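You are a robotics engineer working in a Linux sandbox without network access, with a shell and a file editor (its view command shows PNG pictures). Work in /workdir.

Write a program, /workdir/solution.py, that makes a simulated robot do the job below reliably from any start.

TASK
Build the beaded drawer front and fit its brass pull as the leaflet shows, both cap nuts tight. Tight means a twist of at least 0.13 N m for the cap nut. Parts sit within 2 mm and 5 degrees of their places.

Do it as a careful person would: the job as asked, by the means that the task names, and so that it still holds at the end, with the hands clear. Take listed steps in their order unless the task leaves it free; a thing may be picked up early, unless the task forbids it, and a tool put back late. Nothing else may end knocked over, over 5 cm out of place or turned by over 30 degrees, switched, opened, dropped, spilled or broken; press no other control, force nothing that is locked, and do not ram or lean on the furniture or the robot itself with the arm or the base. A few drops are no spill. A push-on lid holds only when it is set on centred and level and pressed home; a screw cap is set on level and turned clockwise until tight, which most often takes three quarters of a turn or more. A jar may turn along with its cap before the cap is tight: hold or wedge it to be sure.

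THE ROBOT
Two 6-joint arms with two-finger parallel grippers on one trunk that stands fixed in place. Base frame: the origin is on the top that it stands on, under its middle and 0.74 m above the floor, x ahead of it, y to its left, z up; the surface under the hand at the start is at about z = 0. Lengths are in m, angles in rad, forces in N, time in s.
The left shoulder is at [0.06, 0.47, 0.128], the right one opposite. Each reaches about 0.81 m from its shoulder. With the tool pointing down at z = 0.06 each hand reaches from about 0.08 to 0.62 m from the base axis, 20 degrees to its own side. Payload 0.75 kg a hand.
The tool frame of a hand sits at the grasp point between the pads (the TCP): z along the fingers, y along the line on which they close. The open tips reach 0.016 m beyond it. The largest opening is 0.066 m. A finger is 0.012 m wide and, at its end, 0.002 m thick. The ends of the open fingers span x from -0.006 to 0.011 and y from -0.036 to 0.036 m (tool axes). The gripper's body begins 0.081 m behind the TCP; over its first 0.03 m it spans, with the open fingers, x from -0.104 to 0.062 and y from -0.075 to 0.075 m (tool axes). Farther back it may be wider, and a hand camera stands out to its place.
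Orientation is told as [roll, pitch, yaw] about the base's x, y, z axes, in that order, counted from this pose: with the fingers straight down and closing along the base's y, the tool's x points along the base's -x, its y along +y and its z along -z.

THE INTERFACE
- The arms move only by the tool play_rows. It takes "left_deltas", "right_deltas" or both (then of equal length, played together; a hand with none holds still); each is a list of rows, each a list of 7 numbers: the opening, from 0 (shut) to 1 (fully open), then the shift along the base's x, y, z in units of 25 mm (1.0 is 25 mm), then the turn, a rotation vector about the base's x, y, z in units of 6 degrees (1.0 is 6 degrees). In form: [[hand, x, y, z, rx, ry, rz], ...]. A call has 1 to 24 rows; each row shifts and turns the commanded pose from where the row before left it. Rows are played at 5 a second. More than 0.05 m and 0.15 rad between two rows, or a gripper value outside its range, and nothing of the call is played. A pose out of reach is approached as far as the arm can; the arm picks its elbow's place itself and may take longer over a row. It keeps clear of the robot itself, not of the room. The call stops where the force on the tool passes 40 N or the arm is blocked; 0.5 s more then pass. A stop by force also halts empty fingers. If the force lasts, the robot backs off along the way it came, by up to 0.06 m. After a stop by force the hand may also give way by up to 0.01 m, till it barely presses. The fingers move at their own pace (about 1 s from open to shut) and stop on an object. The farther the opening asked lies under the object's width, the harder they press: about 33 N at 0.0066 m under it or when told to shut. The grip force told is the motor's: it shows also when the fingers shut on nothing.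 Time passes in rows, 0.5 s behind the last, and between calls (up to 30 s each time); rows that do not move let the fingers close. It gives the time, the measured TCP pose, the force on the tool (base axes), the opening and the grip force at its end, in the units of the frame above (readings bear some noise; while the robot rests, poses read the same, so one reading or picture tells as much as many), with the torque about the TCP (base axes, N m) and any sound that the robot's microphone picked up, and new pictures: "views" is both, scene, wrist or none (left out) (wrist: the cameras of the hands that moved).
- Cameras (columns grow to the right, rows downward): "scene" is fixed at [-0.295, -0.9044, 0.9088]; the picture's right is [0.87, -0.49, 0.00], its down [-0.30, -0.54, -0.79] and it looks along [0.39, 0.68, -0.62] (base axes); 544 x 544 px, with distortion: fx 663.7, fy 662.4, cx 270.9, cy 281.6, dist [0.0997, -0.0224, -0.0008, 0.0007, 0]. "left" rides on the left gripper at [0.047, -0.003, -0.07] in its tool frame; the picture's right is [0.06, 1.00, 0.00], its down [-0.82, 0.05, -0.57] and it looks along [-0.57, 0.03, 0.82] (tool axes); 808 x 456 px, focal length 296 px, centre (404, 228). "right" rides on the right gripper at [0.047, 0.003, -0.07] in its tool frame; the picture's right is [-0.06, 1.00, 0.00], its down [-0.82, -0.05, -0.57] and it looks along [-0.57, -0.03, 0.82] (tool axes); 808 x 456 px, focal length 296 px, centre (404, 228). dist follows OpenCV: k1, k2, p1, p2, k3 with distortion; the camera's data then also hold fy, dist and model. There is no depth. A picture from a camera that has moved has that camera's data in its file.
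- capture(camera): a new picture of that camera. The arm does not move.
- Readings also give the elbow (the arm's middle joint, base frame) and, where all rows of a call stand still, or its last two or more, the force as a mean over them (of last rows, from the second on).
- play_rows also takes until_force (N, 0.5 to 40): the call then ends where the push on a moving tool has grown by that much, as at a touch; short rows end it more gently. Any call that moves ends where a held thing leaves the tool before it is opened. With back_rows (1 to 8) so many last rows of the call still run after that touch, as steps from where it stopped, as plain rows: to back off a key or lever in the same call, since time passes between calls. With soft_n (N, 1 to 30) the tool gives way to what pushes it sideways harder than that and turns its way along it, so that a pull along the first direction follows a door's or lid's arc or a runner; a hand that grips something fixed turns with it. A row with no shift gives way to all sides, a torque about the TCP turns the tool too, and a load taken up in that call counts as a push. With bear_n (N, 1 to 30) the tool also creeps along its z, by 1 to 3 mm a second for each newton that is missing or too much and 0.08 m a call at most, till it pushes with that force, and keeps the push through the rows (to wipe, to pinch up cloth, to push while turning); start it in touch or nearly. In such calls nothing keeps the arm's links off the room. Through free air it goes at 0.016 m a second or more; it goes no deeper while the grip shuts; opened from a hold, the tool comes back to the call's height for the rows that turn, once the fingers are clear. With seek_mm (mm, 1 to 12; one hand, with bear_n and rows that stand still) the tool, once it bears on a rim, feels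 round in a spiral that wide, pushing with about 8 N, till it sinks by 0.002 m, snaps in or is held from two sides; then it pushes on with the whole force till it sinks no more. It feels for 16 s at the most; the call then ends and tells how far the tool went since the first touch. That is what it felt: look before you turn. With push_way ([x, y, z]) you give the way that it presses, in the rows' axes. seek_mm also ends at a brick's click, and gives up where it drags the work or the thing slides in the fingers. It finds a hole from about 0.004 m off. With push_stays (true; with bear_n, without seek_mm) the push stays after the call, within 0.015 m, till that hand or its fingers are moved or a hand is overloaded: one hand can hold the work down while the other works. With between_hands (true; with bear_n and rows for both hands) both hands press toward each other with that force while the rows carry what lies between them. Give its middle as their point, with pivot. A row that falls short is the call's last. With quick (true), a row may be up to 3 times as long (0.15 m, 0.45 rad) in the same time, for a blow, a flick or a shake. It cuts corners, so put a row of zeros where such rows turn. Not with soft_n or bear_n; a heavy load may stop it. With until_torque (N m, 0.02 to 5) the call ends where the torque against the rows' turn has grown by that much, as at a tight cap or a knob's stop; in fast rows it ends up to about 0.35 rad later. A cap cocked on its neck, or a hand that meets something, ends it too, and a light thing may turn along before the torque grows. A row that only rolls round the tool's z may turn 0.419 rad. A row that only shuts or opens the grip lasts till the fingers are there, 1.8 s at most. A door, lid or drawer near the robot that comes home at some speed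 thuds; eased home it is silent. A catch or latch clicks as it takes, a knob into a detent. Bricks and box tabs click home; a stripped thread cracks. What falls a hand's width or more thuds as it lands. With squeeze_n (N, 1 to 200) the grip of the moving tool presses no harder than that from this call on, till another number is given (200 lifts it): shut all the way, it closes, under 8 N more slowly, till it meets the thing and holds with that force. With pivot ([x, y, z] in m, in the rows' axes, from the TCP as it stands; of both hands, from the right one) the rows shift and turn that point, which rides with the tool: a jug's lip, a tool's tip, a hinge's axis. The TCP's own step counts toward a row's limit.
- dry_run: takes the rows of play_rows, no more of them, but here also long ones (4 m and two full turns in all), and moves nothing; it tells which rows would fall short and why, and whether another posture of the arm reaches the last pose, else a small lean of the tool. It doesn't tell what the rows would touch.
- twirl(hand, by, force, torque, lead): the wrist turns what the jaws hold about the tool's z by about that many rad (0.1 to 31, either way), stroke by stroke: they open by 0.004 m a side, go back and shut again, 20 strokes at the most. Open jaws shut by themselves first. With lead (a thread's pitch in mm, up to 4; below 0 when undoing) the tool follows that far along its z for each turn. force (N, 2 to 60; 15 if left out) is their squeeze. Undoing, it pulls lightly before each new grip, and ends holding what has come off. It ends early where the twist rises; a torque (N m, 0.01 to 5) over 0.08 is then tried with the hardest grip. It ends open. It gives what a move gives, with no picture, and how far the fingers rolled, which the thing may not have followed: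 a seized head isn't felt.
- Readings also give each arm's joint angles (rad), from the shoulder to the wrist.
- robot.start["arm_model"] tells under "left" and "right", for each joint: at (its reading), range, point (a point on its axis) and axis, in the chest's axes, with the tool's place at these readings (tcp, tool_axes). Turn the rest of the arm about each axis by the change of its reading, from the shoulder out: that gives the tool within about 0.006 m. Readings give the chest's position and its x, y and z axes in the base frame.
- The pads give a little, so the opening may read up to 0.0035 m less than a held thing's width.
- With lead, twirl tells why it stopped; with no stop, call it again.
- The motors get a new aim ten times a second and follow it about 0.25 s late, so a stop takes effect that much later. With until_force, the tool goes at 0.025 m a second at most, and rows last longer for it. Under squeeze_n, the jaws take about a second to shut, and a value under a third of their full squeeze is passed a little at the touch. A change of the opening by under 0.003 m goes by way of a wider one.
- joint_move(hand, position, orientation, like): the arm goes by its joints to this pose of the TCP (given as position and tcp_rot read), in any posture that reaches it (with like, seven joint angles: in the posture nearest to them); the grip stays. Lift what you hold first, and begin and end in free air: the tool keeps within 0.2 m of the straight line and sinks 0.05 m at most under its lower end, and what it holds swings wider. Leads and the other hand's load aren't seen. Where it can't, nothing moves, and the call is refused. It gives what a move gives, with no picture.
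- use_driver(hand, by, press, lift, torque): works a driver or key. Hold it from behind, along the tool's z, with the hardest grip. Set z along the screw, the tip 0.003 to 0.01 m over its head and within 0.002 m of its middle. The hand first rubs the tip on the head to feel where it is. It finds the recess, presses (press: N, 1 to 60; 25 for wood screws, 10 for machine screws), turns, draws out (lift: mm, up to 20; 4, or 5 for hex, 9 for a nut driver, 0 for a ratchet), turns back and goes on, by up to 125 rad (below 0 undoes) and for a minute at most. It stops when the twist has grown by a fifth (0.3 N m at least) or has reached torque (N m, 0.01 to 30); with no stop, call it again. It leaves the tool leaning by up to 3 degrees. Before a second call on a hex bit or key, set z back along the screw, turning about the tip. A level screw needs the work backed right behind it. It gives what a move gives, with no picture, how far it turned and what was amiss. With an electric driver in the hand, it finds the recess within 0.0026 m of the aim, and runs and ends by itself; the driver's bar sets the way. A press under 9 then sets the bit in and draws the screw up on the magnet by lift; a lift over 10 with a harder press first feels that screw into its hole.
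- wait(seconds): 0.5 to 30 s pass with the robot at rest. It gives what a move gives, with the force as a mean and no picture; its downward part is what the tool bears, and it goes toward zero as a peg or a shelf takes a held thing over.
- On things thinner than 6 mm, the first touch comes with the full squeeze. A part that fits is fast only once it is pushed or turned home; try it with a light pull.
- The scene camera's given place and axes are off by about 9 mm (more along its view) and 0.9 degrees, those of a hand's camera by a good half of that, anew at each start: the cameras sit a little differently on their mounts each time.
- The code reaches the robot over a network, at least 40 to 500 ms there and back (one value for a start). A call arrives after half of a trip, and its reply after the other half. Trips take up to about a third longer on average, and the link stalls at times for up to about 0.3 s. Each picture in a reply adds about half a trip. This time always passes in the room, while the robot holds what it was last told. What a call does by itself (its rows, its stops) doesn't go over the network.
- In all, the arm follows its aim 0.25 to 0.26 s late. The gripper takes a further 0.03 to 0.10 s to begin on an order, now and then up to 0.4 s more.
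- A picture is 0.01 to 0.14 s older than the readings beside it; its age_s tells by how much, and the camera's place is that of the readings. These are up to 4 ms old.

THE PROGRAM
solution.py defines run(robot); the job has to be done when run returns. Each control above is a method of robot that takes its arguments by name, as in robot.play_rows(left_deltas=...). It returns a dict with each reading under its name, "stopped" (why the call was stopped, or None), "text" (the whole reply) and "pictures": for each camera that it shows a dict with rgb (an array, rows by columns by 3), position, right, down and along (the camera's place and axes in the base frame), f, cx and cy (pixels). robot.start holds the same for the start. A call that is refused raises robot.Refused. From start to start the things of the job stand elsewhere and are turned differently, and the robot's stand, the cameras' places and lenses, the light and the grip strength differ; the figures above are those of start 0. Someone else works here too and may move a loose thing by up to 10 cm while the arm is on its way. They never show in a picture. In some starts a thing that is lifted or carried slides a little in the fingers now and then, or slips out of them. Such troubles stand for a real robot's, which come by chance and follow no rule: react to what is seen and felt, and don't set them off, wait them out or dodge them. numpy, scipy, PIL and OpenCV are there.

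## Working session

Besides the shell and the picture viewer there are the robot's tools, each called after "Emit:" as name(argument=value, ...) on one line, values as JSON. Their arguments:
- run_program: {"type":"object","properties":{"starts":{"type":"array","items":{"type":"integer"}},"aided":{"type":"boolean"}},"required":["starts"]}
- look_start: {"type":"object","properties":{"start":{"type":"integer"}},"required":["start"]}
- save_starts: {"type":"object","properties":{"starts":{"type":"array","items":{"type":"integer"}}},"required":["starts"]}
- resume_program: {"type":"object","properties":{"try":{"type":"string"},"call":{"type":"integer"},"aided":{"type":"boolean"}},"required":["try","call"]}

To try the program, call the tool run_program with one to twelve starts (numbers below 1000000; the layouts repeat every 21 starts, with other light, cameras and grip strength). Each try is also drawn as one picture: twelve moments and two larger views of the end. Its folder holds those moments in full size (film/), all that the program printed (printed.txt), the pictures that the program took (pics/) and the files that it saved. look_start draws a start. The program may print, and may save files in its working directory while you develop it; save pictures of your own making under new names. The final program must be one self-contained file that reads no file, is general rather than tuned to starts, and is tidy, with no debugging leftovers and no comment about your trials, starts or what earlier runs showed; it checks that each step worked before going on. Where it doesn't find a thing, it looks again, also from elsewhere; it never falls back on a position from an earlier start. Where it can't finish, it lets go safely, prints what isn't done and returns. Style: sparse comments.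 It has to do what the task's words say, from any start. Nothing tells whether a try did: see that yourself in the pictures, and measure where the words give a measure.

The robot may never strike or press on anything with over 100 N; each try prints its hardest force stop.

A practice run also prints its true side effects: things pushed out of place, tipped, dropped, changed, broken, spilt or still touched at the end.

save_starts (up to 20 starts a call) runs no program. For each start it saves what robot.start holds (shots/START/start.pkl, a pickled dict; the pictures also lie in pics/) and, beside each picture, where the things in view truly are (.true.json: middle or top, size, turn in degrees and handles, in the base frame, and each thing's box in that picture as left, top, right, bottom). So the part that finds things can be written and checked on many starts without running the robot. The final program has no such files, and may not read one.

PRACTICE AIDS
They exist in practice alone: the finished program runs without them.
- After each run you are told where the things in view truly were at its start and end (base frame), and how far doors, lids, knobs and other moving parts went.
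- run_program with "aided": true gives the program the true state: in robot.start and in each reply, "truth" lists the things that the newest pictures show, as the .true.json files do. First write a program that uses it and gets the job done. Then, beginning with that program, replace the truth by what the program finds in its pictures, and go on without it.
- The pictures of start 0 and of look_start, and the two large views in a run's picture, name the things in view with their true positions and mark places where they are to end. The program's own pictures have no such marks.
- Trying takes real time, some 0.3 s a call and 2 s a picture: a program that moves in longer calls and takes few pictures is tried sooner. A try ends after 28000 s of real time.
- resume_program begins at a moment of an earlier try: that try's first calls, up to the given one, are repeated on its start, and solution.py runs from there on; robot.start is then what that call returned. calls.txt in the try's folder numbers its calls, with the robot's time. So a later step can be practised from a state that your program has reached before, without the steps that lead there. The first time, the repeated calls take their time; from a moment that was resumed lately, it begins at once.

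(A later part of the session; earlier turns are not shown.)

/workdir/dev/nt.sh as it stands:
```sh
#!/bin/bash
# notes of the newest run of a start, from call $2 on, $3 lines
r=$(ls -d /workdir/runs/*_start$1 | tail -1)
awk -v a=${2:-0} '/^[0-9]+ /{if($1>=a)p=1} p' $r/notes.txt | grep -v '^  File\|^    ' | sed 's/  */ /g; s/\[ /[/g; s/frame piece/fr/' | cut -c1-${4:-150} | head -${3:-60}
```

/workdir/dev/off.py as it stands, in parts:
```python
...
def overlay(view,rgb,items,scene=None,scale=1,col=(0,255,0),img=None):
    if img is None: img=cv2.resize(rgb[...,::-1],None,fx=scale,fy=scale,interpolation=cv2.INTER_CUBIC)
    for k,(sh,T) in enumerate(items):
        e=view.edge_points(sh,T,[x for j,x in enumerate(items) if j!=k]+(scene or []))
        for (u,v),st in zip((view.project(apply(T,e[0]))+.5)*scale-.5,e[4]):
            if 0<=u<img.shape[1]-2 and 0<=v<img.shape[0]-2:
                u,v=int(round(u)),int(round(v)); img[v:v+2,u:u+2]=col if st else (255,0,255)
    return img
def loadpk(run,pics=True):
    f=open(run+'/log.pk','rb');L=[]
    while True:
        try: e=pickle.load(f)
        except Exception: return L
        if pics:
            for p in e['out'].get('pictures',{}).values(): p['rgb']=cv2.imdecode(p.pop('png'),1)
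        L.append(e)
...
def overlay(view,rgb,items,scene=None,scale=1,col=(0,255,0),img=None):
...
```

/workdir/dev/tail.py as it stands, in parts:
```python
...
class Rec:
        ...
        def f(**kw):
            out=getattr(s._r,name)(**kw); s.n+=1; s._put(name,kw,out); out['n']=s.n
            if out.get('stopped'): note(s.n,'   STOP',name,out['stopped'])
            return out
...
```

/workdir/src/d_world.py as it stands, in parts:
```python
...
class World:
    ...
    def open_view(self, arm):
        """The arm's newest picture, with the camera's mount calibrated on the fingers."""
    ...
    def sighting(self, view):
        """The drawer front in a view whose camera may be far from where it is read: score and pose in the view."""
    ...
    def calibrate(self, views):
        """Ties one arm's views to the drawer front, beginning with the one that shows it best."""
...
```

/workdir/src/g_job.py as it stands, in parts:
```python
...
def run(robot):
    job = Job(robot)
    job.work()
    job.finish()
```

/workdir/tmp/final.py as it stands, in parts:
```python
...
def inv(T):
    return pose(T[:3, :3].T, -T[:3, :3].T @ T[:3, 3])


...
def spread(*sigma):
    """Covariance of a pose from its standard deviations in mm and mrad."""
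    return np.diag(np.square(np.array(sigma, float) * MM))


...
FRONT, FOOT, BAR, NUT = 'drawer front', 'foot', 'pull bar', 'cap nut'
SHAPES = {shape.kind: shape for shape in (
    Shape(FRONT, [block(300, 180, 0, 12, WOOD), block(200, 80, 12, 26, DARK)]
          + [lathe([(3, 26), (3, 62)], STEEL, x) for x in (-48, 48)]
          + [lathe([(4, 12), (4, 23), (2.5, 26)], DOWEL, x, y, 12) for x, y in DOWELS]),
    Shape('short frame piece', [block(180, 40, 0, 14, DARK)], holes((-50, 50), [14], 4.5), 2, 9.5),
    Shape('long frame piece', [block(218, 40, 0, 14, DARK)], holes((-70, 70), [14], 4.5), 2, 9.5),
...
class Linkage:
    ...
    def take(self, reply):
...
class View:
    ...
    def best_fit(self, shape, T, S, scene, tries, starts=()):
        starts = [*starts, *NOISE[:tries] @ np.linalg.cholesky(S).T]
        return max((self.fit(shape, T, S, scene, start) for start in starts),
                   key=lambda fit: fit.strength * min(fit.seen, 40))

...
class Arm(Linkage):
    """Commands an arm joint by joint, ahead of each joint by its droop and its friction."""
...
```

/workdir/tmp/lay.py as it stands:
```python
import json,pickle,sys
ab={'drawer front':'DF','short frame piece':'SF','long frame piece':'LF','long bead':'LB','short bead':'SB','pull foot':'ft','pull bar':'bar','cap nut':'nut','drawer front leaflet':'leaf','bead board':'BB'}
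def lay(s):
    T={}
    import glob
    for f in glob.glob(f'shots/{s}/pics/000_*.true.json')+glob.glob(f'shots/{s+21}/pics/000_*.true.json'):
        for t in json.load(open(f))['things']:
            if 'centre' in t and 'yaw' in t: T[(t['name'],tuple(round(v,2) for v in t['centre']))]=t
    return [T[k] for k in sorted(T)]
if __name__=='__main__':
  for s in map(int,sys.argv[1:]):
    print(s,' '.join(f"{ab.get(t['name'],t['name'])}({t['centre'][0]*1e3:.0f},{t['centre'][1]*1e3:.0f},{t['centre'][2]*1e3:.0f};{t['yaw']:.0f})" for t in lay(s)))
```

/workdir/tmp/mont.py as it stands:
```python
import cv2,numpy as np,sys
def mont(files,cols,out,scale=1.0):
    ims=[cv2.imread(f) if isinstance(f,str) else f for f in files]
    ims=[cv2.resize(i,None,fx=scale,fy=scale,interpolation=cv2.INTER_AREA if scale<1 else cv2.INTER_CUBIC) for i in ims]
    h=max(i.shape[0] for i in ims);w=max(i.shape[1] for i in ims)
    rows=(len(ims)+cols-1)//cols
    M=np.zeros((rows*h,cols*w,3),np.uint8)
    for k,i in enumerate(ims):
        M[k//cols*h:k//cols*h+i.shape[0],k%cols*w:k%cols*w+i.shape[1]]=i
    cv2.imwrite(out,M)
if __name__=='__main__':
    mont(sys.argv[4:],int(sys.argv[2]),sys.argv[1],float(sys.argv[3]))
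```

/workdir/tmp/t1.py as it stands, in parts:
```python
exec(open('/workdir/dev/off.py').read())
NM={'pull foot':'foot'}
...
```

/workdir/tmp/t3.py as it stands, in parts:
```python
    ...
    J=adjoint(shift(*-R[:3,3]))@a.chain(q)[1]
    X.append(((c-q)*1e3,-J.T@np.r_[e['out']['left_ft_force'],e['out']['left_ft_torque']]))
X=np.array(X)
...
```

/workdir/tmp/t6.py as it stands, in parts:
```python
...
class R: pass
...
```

View /workdir/tmp/a.png

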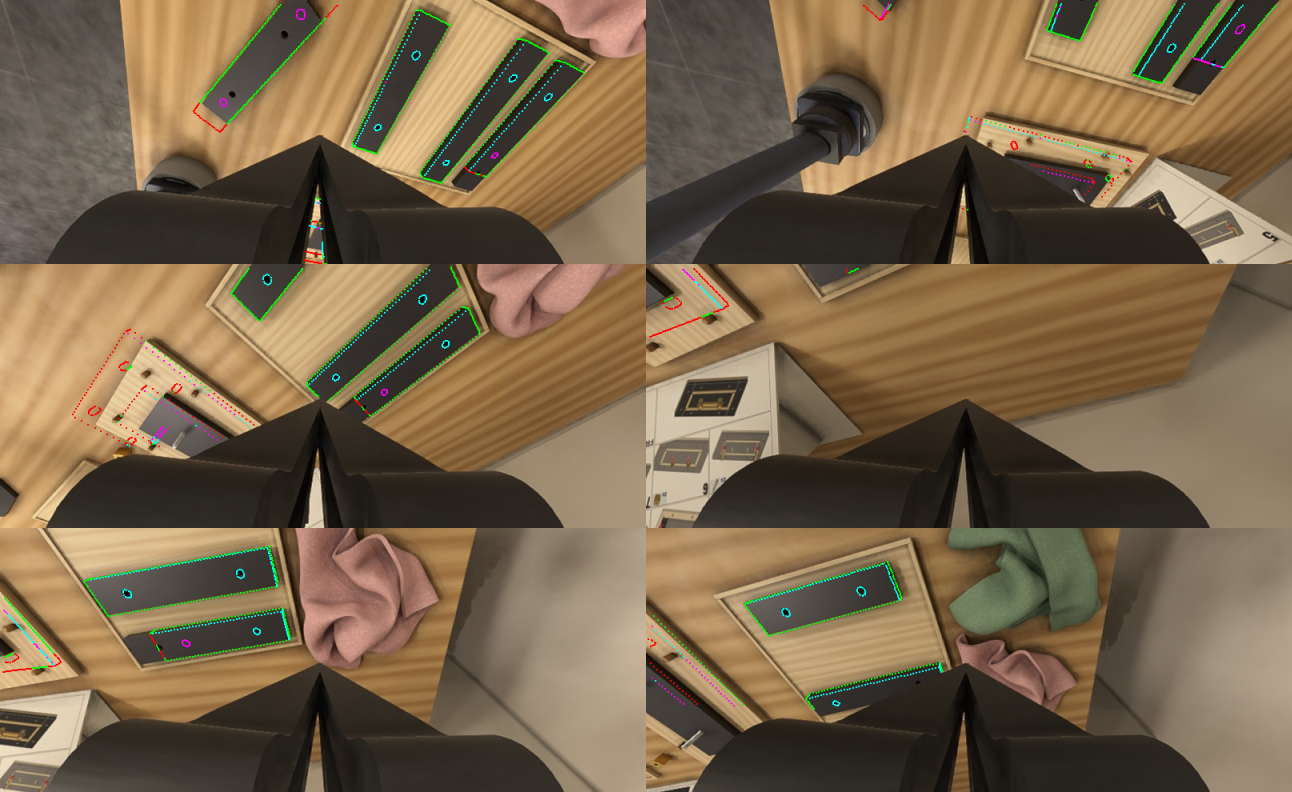

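```bash
cd /workdir && export OMP_NUM_THREADS=1 && cat > tmp/u2.py <<'EOF'
exec(open('/workdir/tmp/t6.py').read())
def cal(run,show=False):
    L=loadpk(run,False); E=[e for e in L[1:] if e['out'].get('pictures')][:20]
    for e in [L[0]]+E:
        for p in e['out']['pictures'].values(): p['rgb']=cv2.imdecode(p['png'],1)
    W=World(); r=R(); r.start=L[0]['out']; arms={h:Arm(W.belief,h,r) for h in('left','right')}; out=[]; ims=[]
    for a in arms.values(): a.reply=r.start; W.open_view(a)
    for h,a in arms.items():
        own=[]
        for e in E:
            if h in e['out']['pictures']: a.take(e['out']);a.reply=e['out']; own.append(W.open_view(a)); own[-1].rgb=e['out']['pictures'][h]['rgb']
        S=[W.sighting(v) for v in own]
        if show: ims+=[overlay(v,v.rgb,[(SHAPES[FRONT],s[1])])[:400] for v,s in zip(own,S) if s[0]]
        ok=W.calibrate(own)
        fits=[v.best_fit(W.front.shape,inv(v.pose)@W.front.pose,spread(1,1,1,3,3,3),[],1) for v in own] if W.front else []
        out.append('%s %s sight %s fit %s'%(h[0],ok,' '.join('%d:%.0f'%(k,s[0]) for k,s in enumerate(S) if s[0]),' '.join('%d:%.0f/%.2f'%(k,f.seen,f.support) for k,f in enumerate(fits) if f.seen>60)))
    print(run.split('/')[-1],*out,sep='\n   ',flush=True)
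    if ims: mont(ims[:6],3,'/workdir/tmp/a.png',.55)
if __name__=='__main__':
    runs=[r for a in sys.argv[1:] for r in sorted(glob.glob('runs/'+a))]
    import multiprocessing as mp
    if len(runs)==1: cal(runs[0],True)
    else:
        with mp.Pool(2) as p: p.map(cal,runs,1)
EOF
python tmp/u2.py 030_start211
```

```text
030_start211
   l True sight 3:148 4:112 5:172 6:124 fit 0:87/0.60 1:74/0.80 2:178/0.82 3:243/0.96 4:240/0.88 5:277/0.94 6:234/0.93 7:203/0.88 8:152/0.80 9:131/0.70
   r True sight 2:141 3:199 4:171 5:156 6:146 9:138 fit 0:225/1.00 1:77/0.96 2:206/0.96 3:236/0.99 4:217/0.98 5:195/0.99 6:198/0.98 7:184/0.92 8:219/0.98 9:225/0.98
```

View /workdir/tmp/a.png

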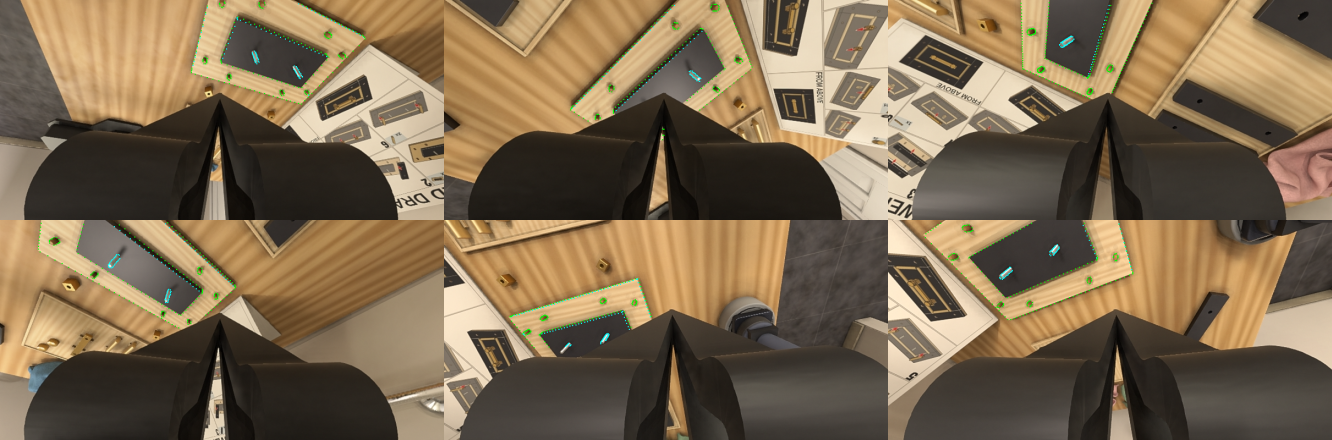

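```bash
cd /workdir && dev/nt.sh 217 343 200 130 | grep -v "look \|-----\|sight\|stroke" | head -50
```

```text
343 pick cap nut right cost 4.3 [263.8 -242.2 6.6] tilt -10 x -3 
 grasp [-0.1 -0. -0.1 0.6 -0.2 0.1]
353 put False [260.9 13.4 26.4] w 19.7
 down [-0.4 1.5 1.1]
364 pick cap nut left cost 0.0 [260.9 13.9 27.1] tilt 0 x -3 
 grasp [0.2 -0. 0.8 -0.7 4.5 -0. ]
373 put True [330.8 141.6 54.1] w 19.4
 hover [0.1 0.6 0.2 1.3 3.7 3.4] sd [0.3 0.2 0.4 8.5 6. 9.9]
 first [-1.1 -0.4 0.7 2.3 5.7 2.5]
 turned [0. -1. -1.]
 hover [-0.5 -0.5 0.4 -2.5 1.4 -0.1] sd [0.4 0.3 0.4 8.4 6.9 10.2]
 first [-0.5 -1.9 1.8 -7.4 2.4 0.1]
 turned [0.8 -0.9 -1.1]
 hover [0.1 -1.4 1.1 -4.9 2.9 1.9] sd [0.9 0.8 0.9 8.1 7.2 10.8]
 first [0.2 -0.5 0.2 6. 0.8 1.8]
 turned [0.2 -0.9 -0.6]
 hover [-0.5 -0.8 1.2 -8. 1.6 -3.2] sd [0.5 0.3 0.5 7.9 6.9 10.6]
 first [1. -0.1 -2. 4. -6.7 -3. ]
 turned [0.5 -1. -0.9]
414 TROUBLE the cap nut does not go in 
422 put True [331. 141.8 54.2] w 19.3
424 STOP play_rows stopped in row 6 (left hand): the held thing left the tool; the commanded pose is now the measured one
424 TROUBLE stopped in row 6 (left hand): the held thing left the tool; the commanded pose is now the measured one 
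 examine cap nut 0 0.75 [333.8 139. 53.3] lean 20
445 pick cap nut left cost 0.2 [333.8 139. 53.3] tilt 0 x -3 
 grasp [0.7 -0. -0.6 0.9 1.1 0. ]
454 put True [332. 141.7 54.1] w 20.6
457 STOP play_rows stopped in row 7 (left hand): the held thing left the tool; the commanded pose is now the measured one
457 TROUBLE stopped in row 7 (left hand): the held thing left the tool; the commanded pose is now the measured one 
 examine cap nut 0 0.72 [324.6 139.8 61.7] lean 4
475 pick cap nut left cost 0.0 [324.6 139.8 61.7] tilt 0 x -3 
 grasp [-0.8 -0. 0.5 1.7 -0.4 -0. ]
480 put True [332. 141.7 54.1] w 19.7
489 TROUBLE the drawer front is not found 
495 put True [332. 141.7 54.1] w 19.6
 front [324.3 101.4 0.2]
505 put False [257.7 46.9 26.4] w 19.6
 down [2.3 -2. 2.7]
 examine cap nut 0 0.82 [260.5 46.6 27.6] lean 1
525 pick cap nut left cost 0.0 [260.5 46.6 27.6] tilt 0 x -3 
 grasp [0.9 0. -0.8 -0.2 1.8 -0. ]
531 put True [321.3 148.6 54.1] w 19.8
 hover [-0.7 -0.5 0.6 -3.1 1.1 0.5] sd [0.3 0.2 0.4 8. 6.3 9.9]
 first [0.2 0.6 -0.1 8.8 -6. -2. ]
 turned [1. 0.1 -1.4]
 twist 11 [17. 10. 8. 11. 13.] F 33
 placed True [-0.4 -0.1 1.9 -11.3 9.6 0.1] 0.1 2.1
615 pick cap nut right cost 4.3 [252.8 -301.5 7.7] tilt -10 x -3 
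 grasp [0.6 0. 0. -0.5 3.5 -0.2]
624 put False [259.8 6.7 26.4] w 19.9
```

View /workdir/runs/030_start217/film.png

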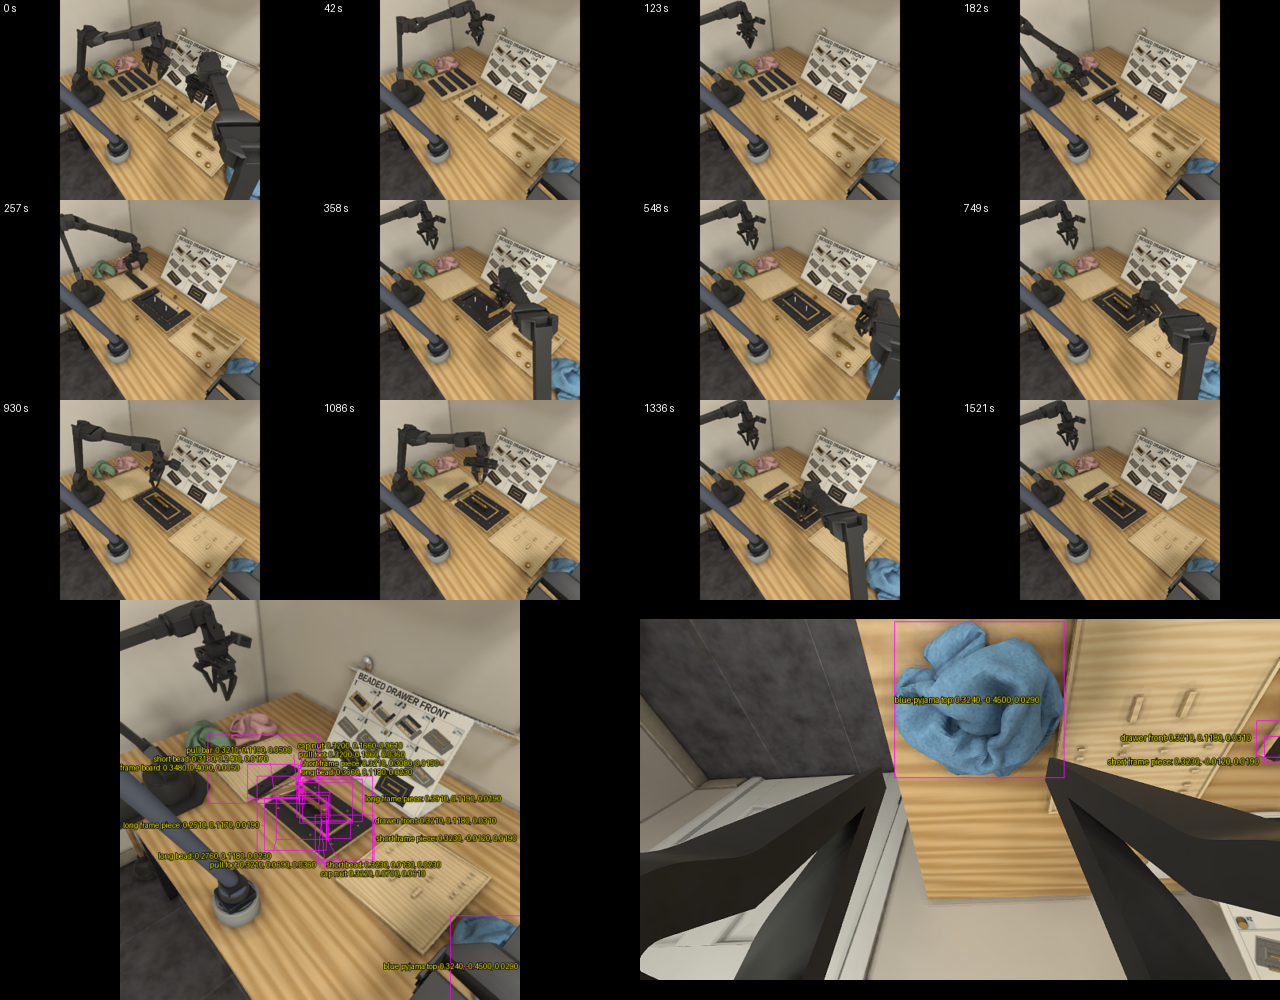

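```bash
cd /workdir && python - <<'EOF'
exec(open('/workdir/dev/off.py').read())
L=loadpk('runs/030_start217',False)
for e in L:
    if 379<=e['n']<=384 or 405<=e['n']<=426 or 450<=e['n']<=458 or 476<=e['n']<=483:
        o=e['out']; print(e['n'],(np.array(o['left_position'])*1e3).round().astype(int),'q6 %.1f'%o['left_joint angles'][6],'w %.1f'%(o['left_grip_width']*1e3),'Fz %.0f'%o['left_ft_force'][2],'P'*bool(o['pictures']),o.get('sound') or '',end=' | ')
ims=[]
for n in (383,412,422,423,454,456,480,482,484):
    e=next((e for e in L if e['n']>=n and e['out']['pictures'])); p=list(e['out']['pictures'].values())[0]; im=cv2.imdecode(p['png'],1)[...,::-1].copy(); cv2.putText(im,str(e['n']),(5,440),0,1.2,(0,255,255),2); ims.append(im)
mont(ims,3,'/workdir/tmp/a.png',.52)
EOF
```

```text
379 [332 140  82] q6 1.9 w 19.4 Fz 5   | 380 [332 140  82] q6 1.9 w 19.4 Fz 8   | 381 [333 140  81] q6 -2.7 w 19.4 Fz 8 P  | 382 [333 140  82] q6 1.9 w 19.3 Fz 9   | 383 [331 142  86] q6 1.9 w 19.3 Fz -15   | 384 [330 142  86] q6 1.9 w 19.3 Fz -10 P  | 405 [332 140  92] q6 1.9 w 19.3 Fz -12 P  | 406 [331 142  88] q6 1.9 w 19.3 Fz -7 P  | 407 [331 141  90] q6 1.9 w 19.3 Fz -13   | 408 [330 143  90] q6 1.9 w 19.3 Fz -12   | 409 [330 142  91] q6 1.9 w 19.3 Fz -10   | 410 [332 142  91] q6 1.9 w 19.3 Fz -5   | 411 [332 143  84] q6 1.9 w 19.3 Fz -6   | 412 [334 142  84] q6 -2.7 w 19.3 Fz -5 P  | 413 [332 143  85] q6 1.9 w 19.3 Fz -3   | 414 [333 143  92] q6 1.9 w 19.3 Fz -16   | 415 [333 142  93] q6 1.9 w 19.3 Fz -17   | 416 [333 142  94] q6 1.9 w 19.3 Fz -16   | 417 [333 142  94] q6 1.9 w 19.3 Fz -16   | 418 [333 142  94] q6 1.9 w 19.3 Fz -15   | 419 [333 142  94] q6 1.9 w 19.3 Fz -9   | 420 [334 141 118] q6 1.9 w 19.3 Fz -15   | 421 [334 141 118] q6 1.9 w 19.3 Fz -12   | 422 [333 141 119] q6 1.9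 w 19.3 Fz -12   | 423 [334 144 114] q6 1.9 w 19.3 Fz -10 P  | 424 [325 110 173] q6 1.8 w 0.0 Fz 0 P  | 425 [326 111 172] q6 1.8 w 0.0 Fz 2   | 426 [326 111 172] q6 1.8 w 0.0 Fz 1   | 450 [335 143  84] q6 2.3 w 36.2 Fz 3   | 451 [336 142  83] q6 2.3 w 36.2 Fz 1   | 452 [336 141  82] q6 2.3 w 36.2 Fz 1   | 453 [336 142  82] q6 2.3 w 20.8 Fz -1   | 454 [333 144  89] q6 2.3 w 20.6 Fz -16   | 455 [331 146 103] q6 2.3 w 20.2 Fz -17   | 456 [338 144 108] q6 1.9 w 19.4 Fz -10 P  | 457 [324  92 197] q6 1.7 w 0.0 Fz 2 P  | 458 [325  93 196] q6 1.7 w 0.0 Fz 3   | 476 [326 137 107] q6 -2.0 w 66.0 Fz 0 P  | 477 [327 138 106] q6 -2.0 w 36.0 Fz 1 P  | 478 [326 139  84] q6 -2.0 w 36.0 Fz 4   | 479 [325 139  84] q6 -2.0 w 19.7 Fz -1   | 480 [323 141  94] q6 -2.0 w 19.7 Fz -15   | 481 [322 143 103] q6 -2.0 w 19.7 Fz -15   | 482 [327 143 109] q6 -0.5 w 19.7 Fz -3   | 483 [333 143 114] q6 1.4 w 19.7 Fz -2   | 
```

View /workdir/tmp/a.png

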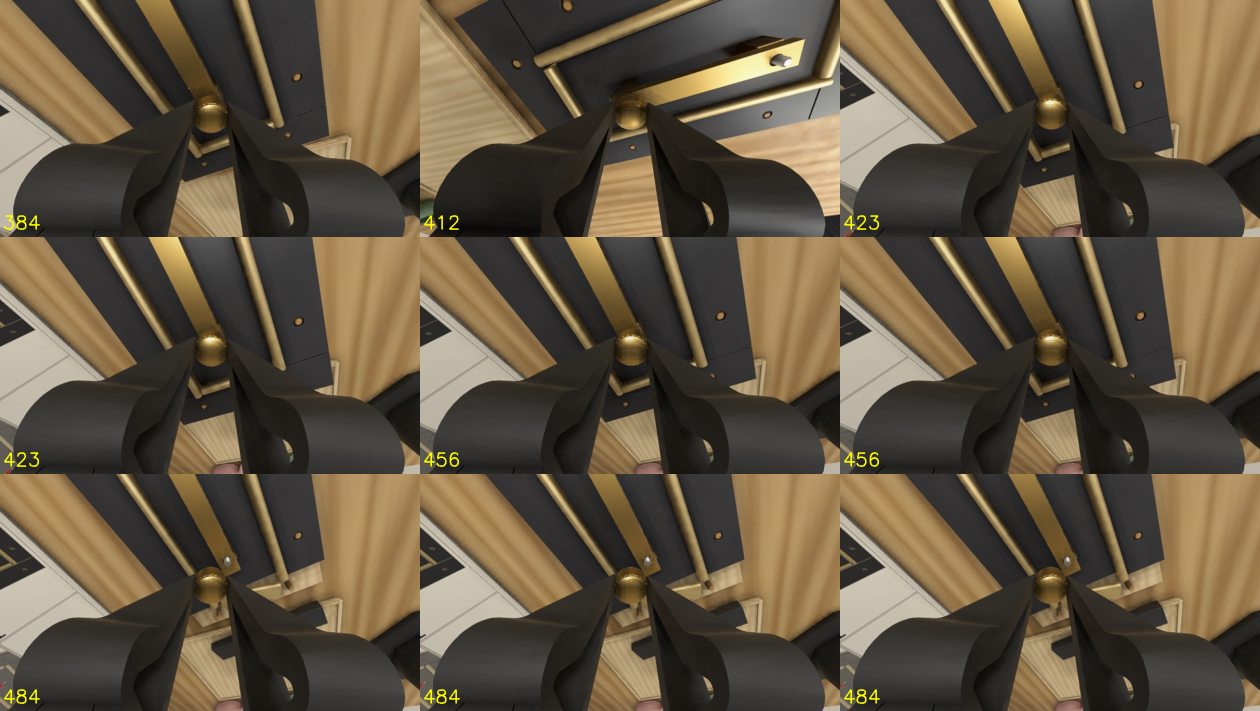

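```bash
cd /workdir && for r in runs/0{19,20,21,22,23,24,29,30}_*; do [ -f $r/notes.txt ] && grep -B4 -A1 "turned" $r/notes.txt | grep -E "first|turned" | sed -E 's/ +/ /g; s/\[ /[/' | awk -v r=$(basename $r) '{gsub(/[\[\]]/,""); if($1=="first") f=$2" "$3" "$4; else printf "%s first %s turned %s %s %s | ", substr(r,10), f,$2,$3,$4}'; done | fold -w 200; echo; python - <<'EOF'
exec(open('/workdir/dev/off.py').read())
for r in sorted(glob.glob('runs/030_*'))+sorted(glob.glob('runs/023_*')):
    L=loadpk(r,False); out=[]
    for i,e in enumerate(L):
        k=[x for x in e['kw'] if x.endswith('deltas')]
        if k and e['out']['pictures']:
            R=np.array(e['kw'][k[0]]); s=k[0][:-7]
            if R[0,0]==0 and abs(R[:,1:4]).max()==0 and R[:,6].sum()<-20:
                z=[x['out'][s+'_position'][2]*1e3 for x in L[i-3:i+1]]; F=[x['out'][s+'_ft_force'][2] for x in L[i-1:i+1]]
                out.append('%s F%s'%(np.round(z,1).tolist(),np.round(F).tolist()))
    print(r[-3:],*out)
EOF
```

```text
107 first -0.2 -1.6 -0.9 turned 1. -0.2 -2.6 | 107 first 0.4 -0.8 -0.2 turned 1.2 -1.7 -2.6 | 108 first -0.2 -0.3 -0.4 turned -0. -1.3 -1.3 | 108 first -0.2 -0.8 -0.1 turned -0.1 -1.3 -1.7 | 111 first
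 -0.5 0. 0.1 turned -1.2 1.5 -3.2 | 111 first -0.2 0.1 -1.3 turned -0. 0.3 -3.3 | 111 first -0.7 -0.6 -0.9 turned -0.9 -0.2 -2.1 | 111 first -0.1 -1.2 1.6 turned -1. -0.6 -2.2 | 108 first 0.1 -1. -1.1
 turned 0.5 -0.3 -1.9 | 108 first 0.2 -0.6 -1.5 turned 0.8 -0.7 -1.9 | 111 first -1. -1.3 1.5 turned -4.4 -4.2 -0.4 | 111 first -0.3 -0.9 -0.9 turned 0. 0.1 -2.1 | 111 first 0.5 -0.1 -0.8 turned 0.1 0
.1 -2.8 | 121 first -0.4 -1.7 2. turned -1. -5.1 1.5 | 121 first -0.7 0.5 -0.1 turned -0.9 0.6 -2.3 | 121 first -0.7 -0.1 0.2 turned 0.3 -0.7 -0.7 | 121 first 1. -1. 1.2 turned 2. -6.2 1.1 | 121 first
 -0.3 -0.1 -1. turned 0.3 -0.3 -1.7 | 125 first -0.7 -1.3 -0.8 turned 0.4 -0.6 -2.1 | 125 first -0.2 -0. -0.8 turned -0.8 0.2 -2.6 | 121 first 0.7 0.8 -0.7 turned 0.2 0.9 -2.3 | 121 first -0.1 -0. -0.
8 turned 0.1 0.6 -2.4 | 121 first -0.1 -0.4 -1.6 turned 0.6 -0.4 -1.9 | 210 first -0.5 -0.7 -1.1 turned 0. -0.1 -1.9 | 210 first -0.3 -0.7 0.7 turned 0.2 -0.9 -1.3 | 214 first -0.7 0.5 -0.7 turned -0.
2 -1.1 -1.5 | 214 first -1.3 -1.6 3.4 turned -0.4 -0.5 -2. | 215 first -0.2 -0.4 -0.6 turned -0.3 -0.5 -1.8 | 215 first -0.7 -0.3 -0.7 turned 0.2 -0.8 -1.6 | 217 first -1.1 -0.4 0.7 turned 0. -1. -1. 
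| 217 first -0.5 -1.9 1.8 turned 0.8 -0.9 -1.1 | 217 first 0.2 -0.5 0.2 turned 0.2 -0.9 -0.6 | 217 first 1. -0.1 -2. turned 0.5 -1. -0.9 | 217 first 0.2 0.6 -0.1 turned 1. 0.1 -1.4 | 217 first -0.4 -1
.6 2. turned -4.8 -2.4 2.8 | 217 first -0.1 0. -0.5 turned 1. -1. -1.5 | 218 first 0.5 -0.5 0.3 turned -0.1 0.4 -2.9 | 218 first -0.6 -0.5 -0.6 turned 0.5 -0.4 -2. | 
210 [81.3, 83.6, 78.4, 77.6] F[2.0, 8.0] [85.7, 81.9, 81.2, 80.2] F[4.0, 6.0]
211
214 [90.0, 90.0, 87.7, 86.6] F[4.0, 6.0] [90.4, 91.1, 87.0, 86.1] F[-2.0, 6.0]
215 [86.1, 88.9, 84.3, 83.4] F[6.0, 10.0] [87.5, 87.8, 83.6, 82.2] F[4.0, 2.0]
217 [84.8, 82.3, 82.2, 81.2] F[8.0, 8.0] [87.9, 86.3, 82.4, 82.0] F[-3.0, -6.0] [87.3, 83.4, 83.4, 83.1] F[1.0, -1.0] [91.1, 90.7, 84.5, 84.0] F[-6.0, -5.0] [87.2, 83.5, 83.4, 81.6] F[11.0, 5.0] [86.3, 83.4, 83.6, 83.6] F[6.0, 10.0] [85.4, 80.9, 80.8, 78.6] F[8.0, 4.0]
218 [86.9, 84.1, 82.3, 81.2] F[4.0, 4.0] [88.7, 85.8, 83.6, 82.5] F[5.0, 6.0]
108 [88.7, 86.3, 82.8, 81.6] F[2.0, 4.0] [90.0, 88.5, 82.8, 81.5] F[3.0, 0.0]
111 [85.0, 83.8, 83.1, 82.3] F[7.0, 6.0] [84.9, 84.4, 80.1, 79.5] F[4.0, 8.0] [83.4, 85.2, 81.2, 79.7] F[6.0, 7.0]
121 [83.6, 82.4, 82.3, 82.4] F[7.0, 6.0] [85.3, 80.3, 80.3, 78.0] F[9.0, 5.0] [81.1, 77.4, 77.3, 76.1] F[7.0, 6.0] [80.7, 78.9, 78.8, 78.7] F[5.0, 7.0] [81.7, 81.4, 76.5, 75.8] F[2.0, 5.0]
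125 [86.3, 88.6, 84.4, 83.2] F[8.0, 5.0] [85.6, 85.5, 80.8, 78.9] F[7.0, 7.0]
```

```bash
cd /workdir; ls; ls src dev tmp | head -150; wc -l src/*
```

```text
__pycache__
dev
pics
runs
shots
solution.py
src
src_v017
src_v027
start0
tmp
dev:
an1.py
an2.py
an3.py
an4.py
an5.py
an6.py
an7.py
cal0.py
calls.py
final.sh
kin.py
mk.sh
nt.sh
off.py
p7.py
p8.py
pic.py
probe_base.py
r1.py
r2.py
r3.py
r4.py
r5.py
r6.py
r7.py
r8.py
r9.py
show.py
sm.py
tail.py
vis0.py

src:
a_geom.py
b_belief.py
c_view.py
d_world.py
e_arm.py
f_plan.py
g_job.py

tmp:
__pycache__
a.png
b.png
c_view_before.py
cn.py
final.py
init.pkl
lay.py
lb.py
mont.py
ny.py
res.pkl
s1.py
s2.py
s3.py
s4.py
s5.py
s6.py
sv.py
sv2.py
sv3.py
t1.py
t10.py
t11.py
t12.py
t2.py
t3.py
t4.py
t5.py
t6.py
t7.py
t8.py
t9.py
u1.py
u2.py
w.py
  207 src/a_geom.py
  180 src/b_belief.py
  269 src/c_view.py
  384 src/d_world.py
  132 src/e_arm.py
  204 src/f_plan.py
  617 src/g_job.py
 1993 total
```

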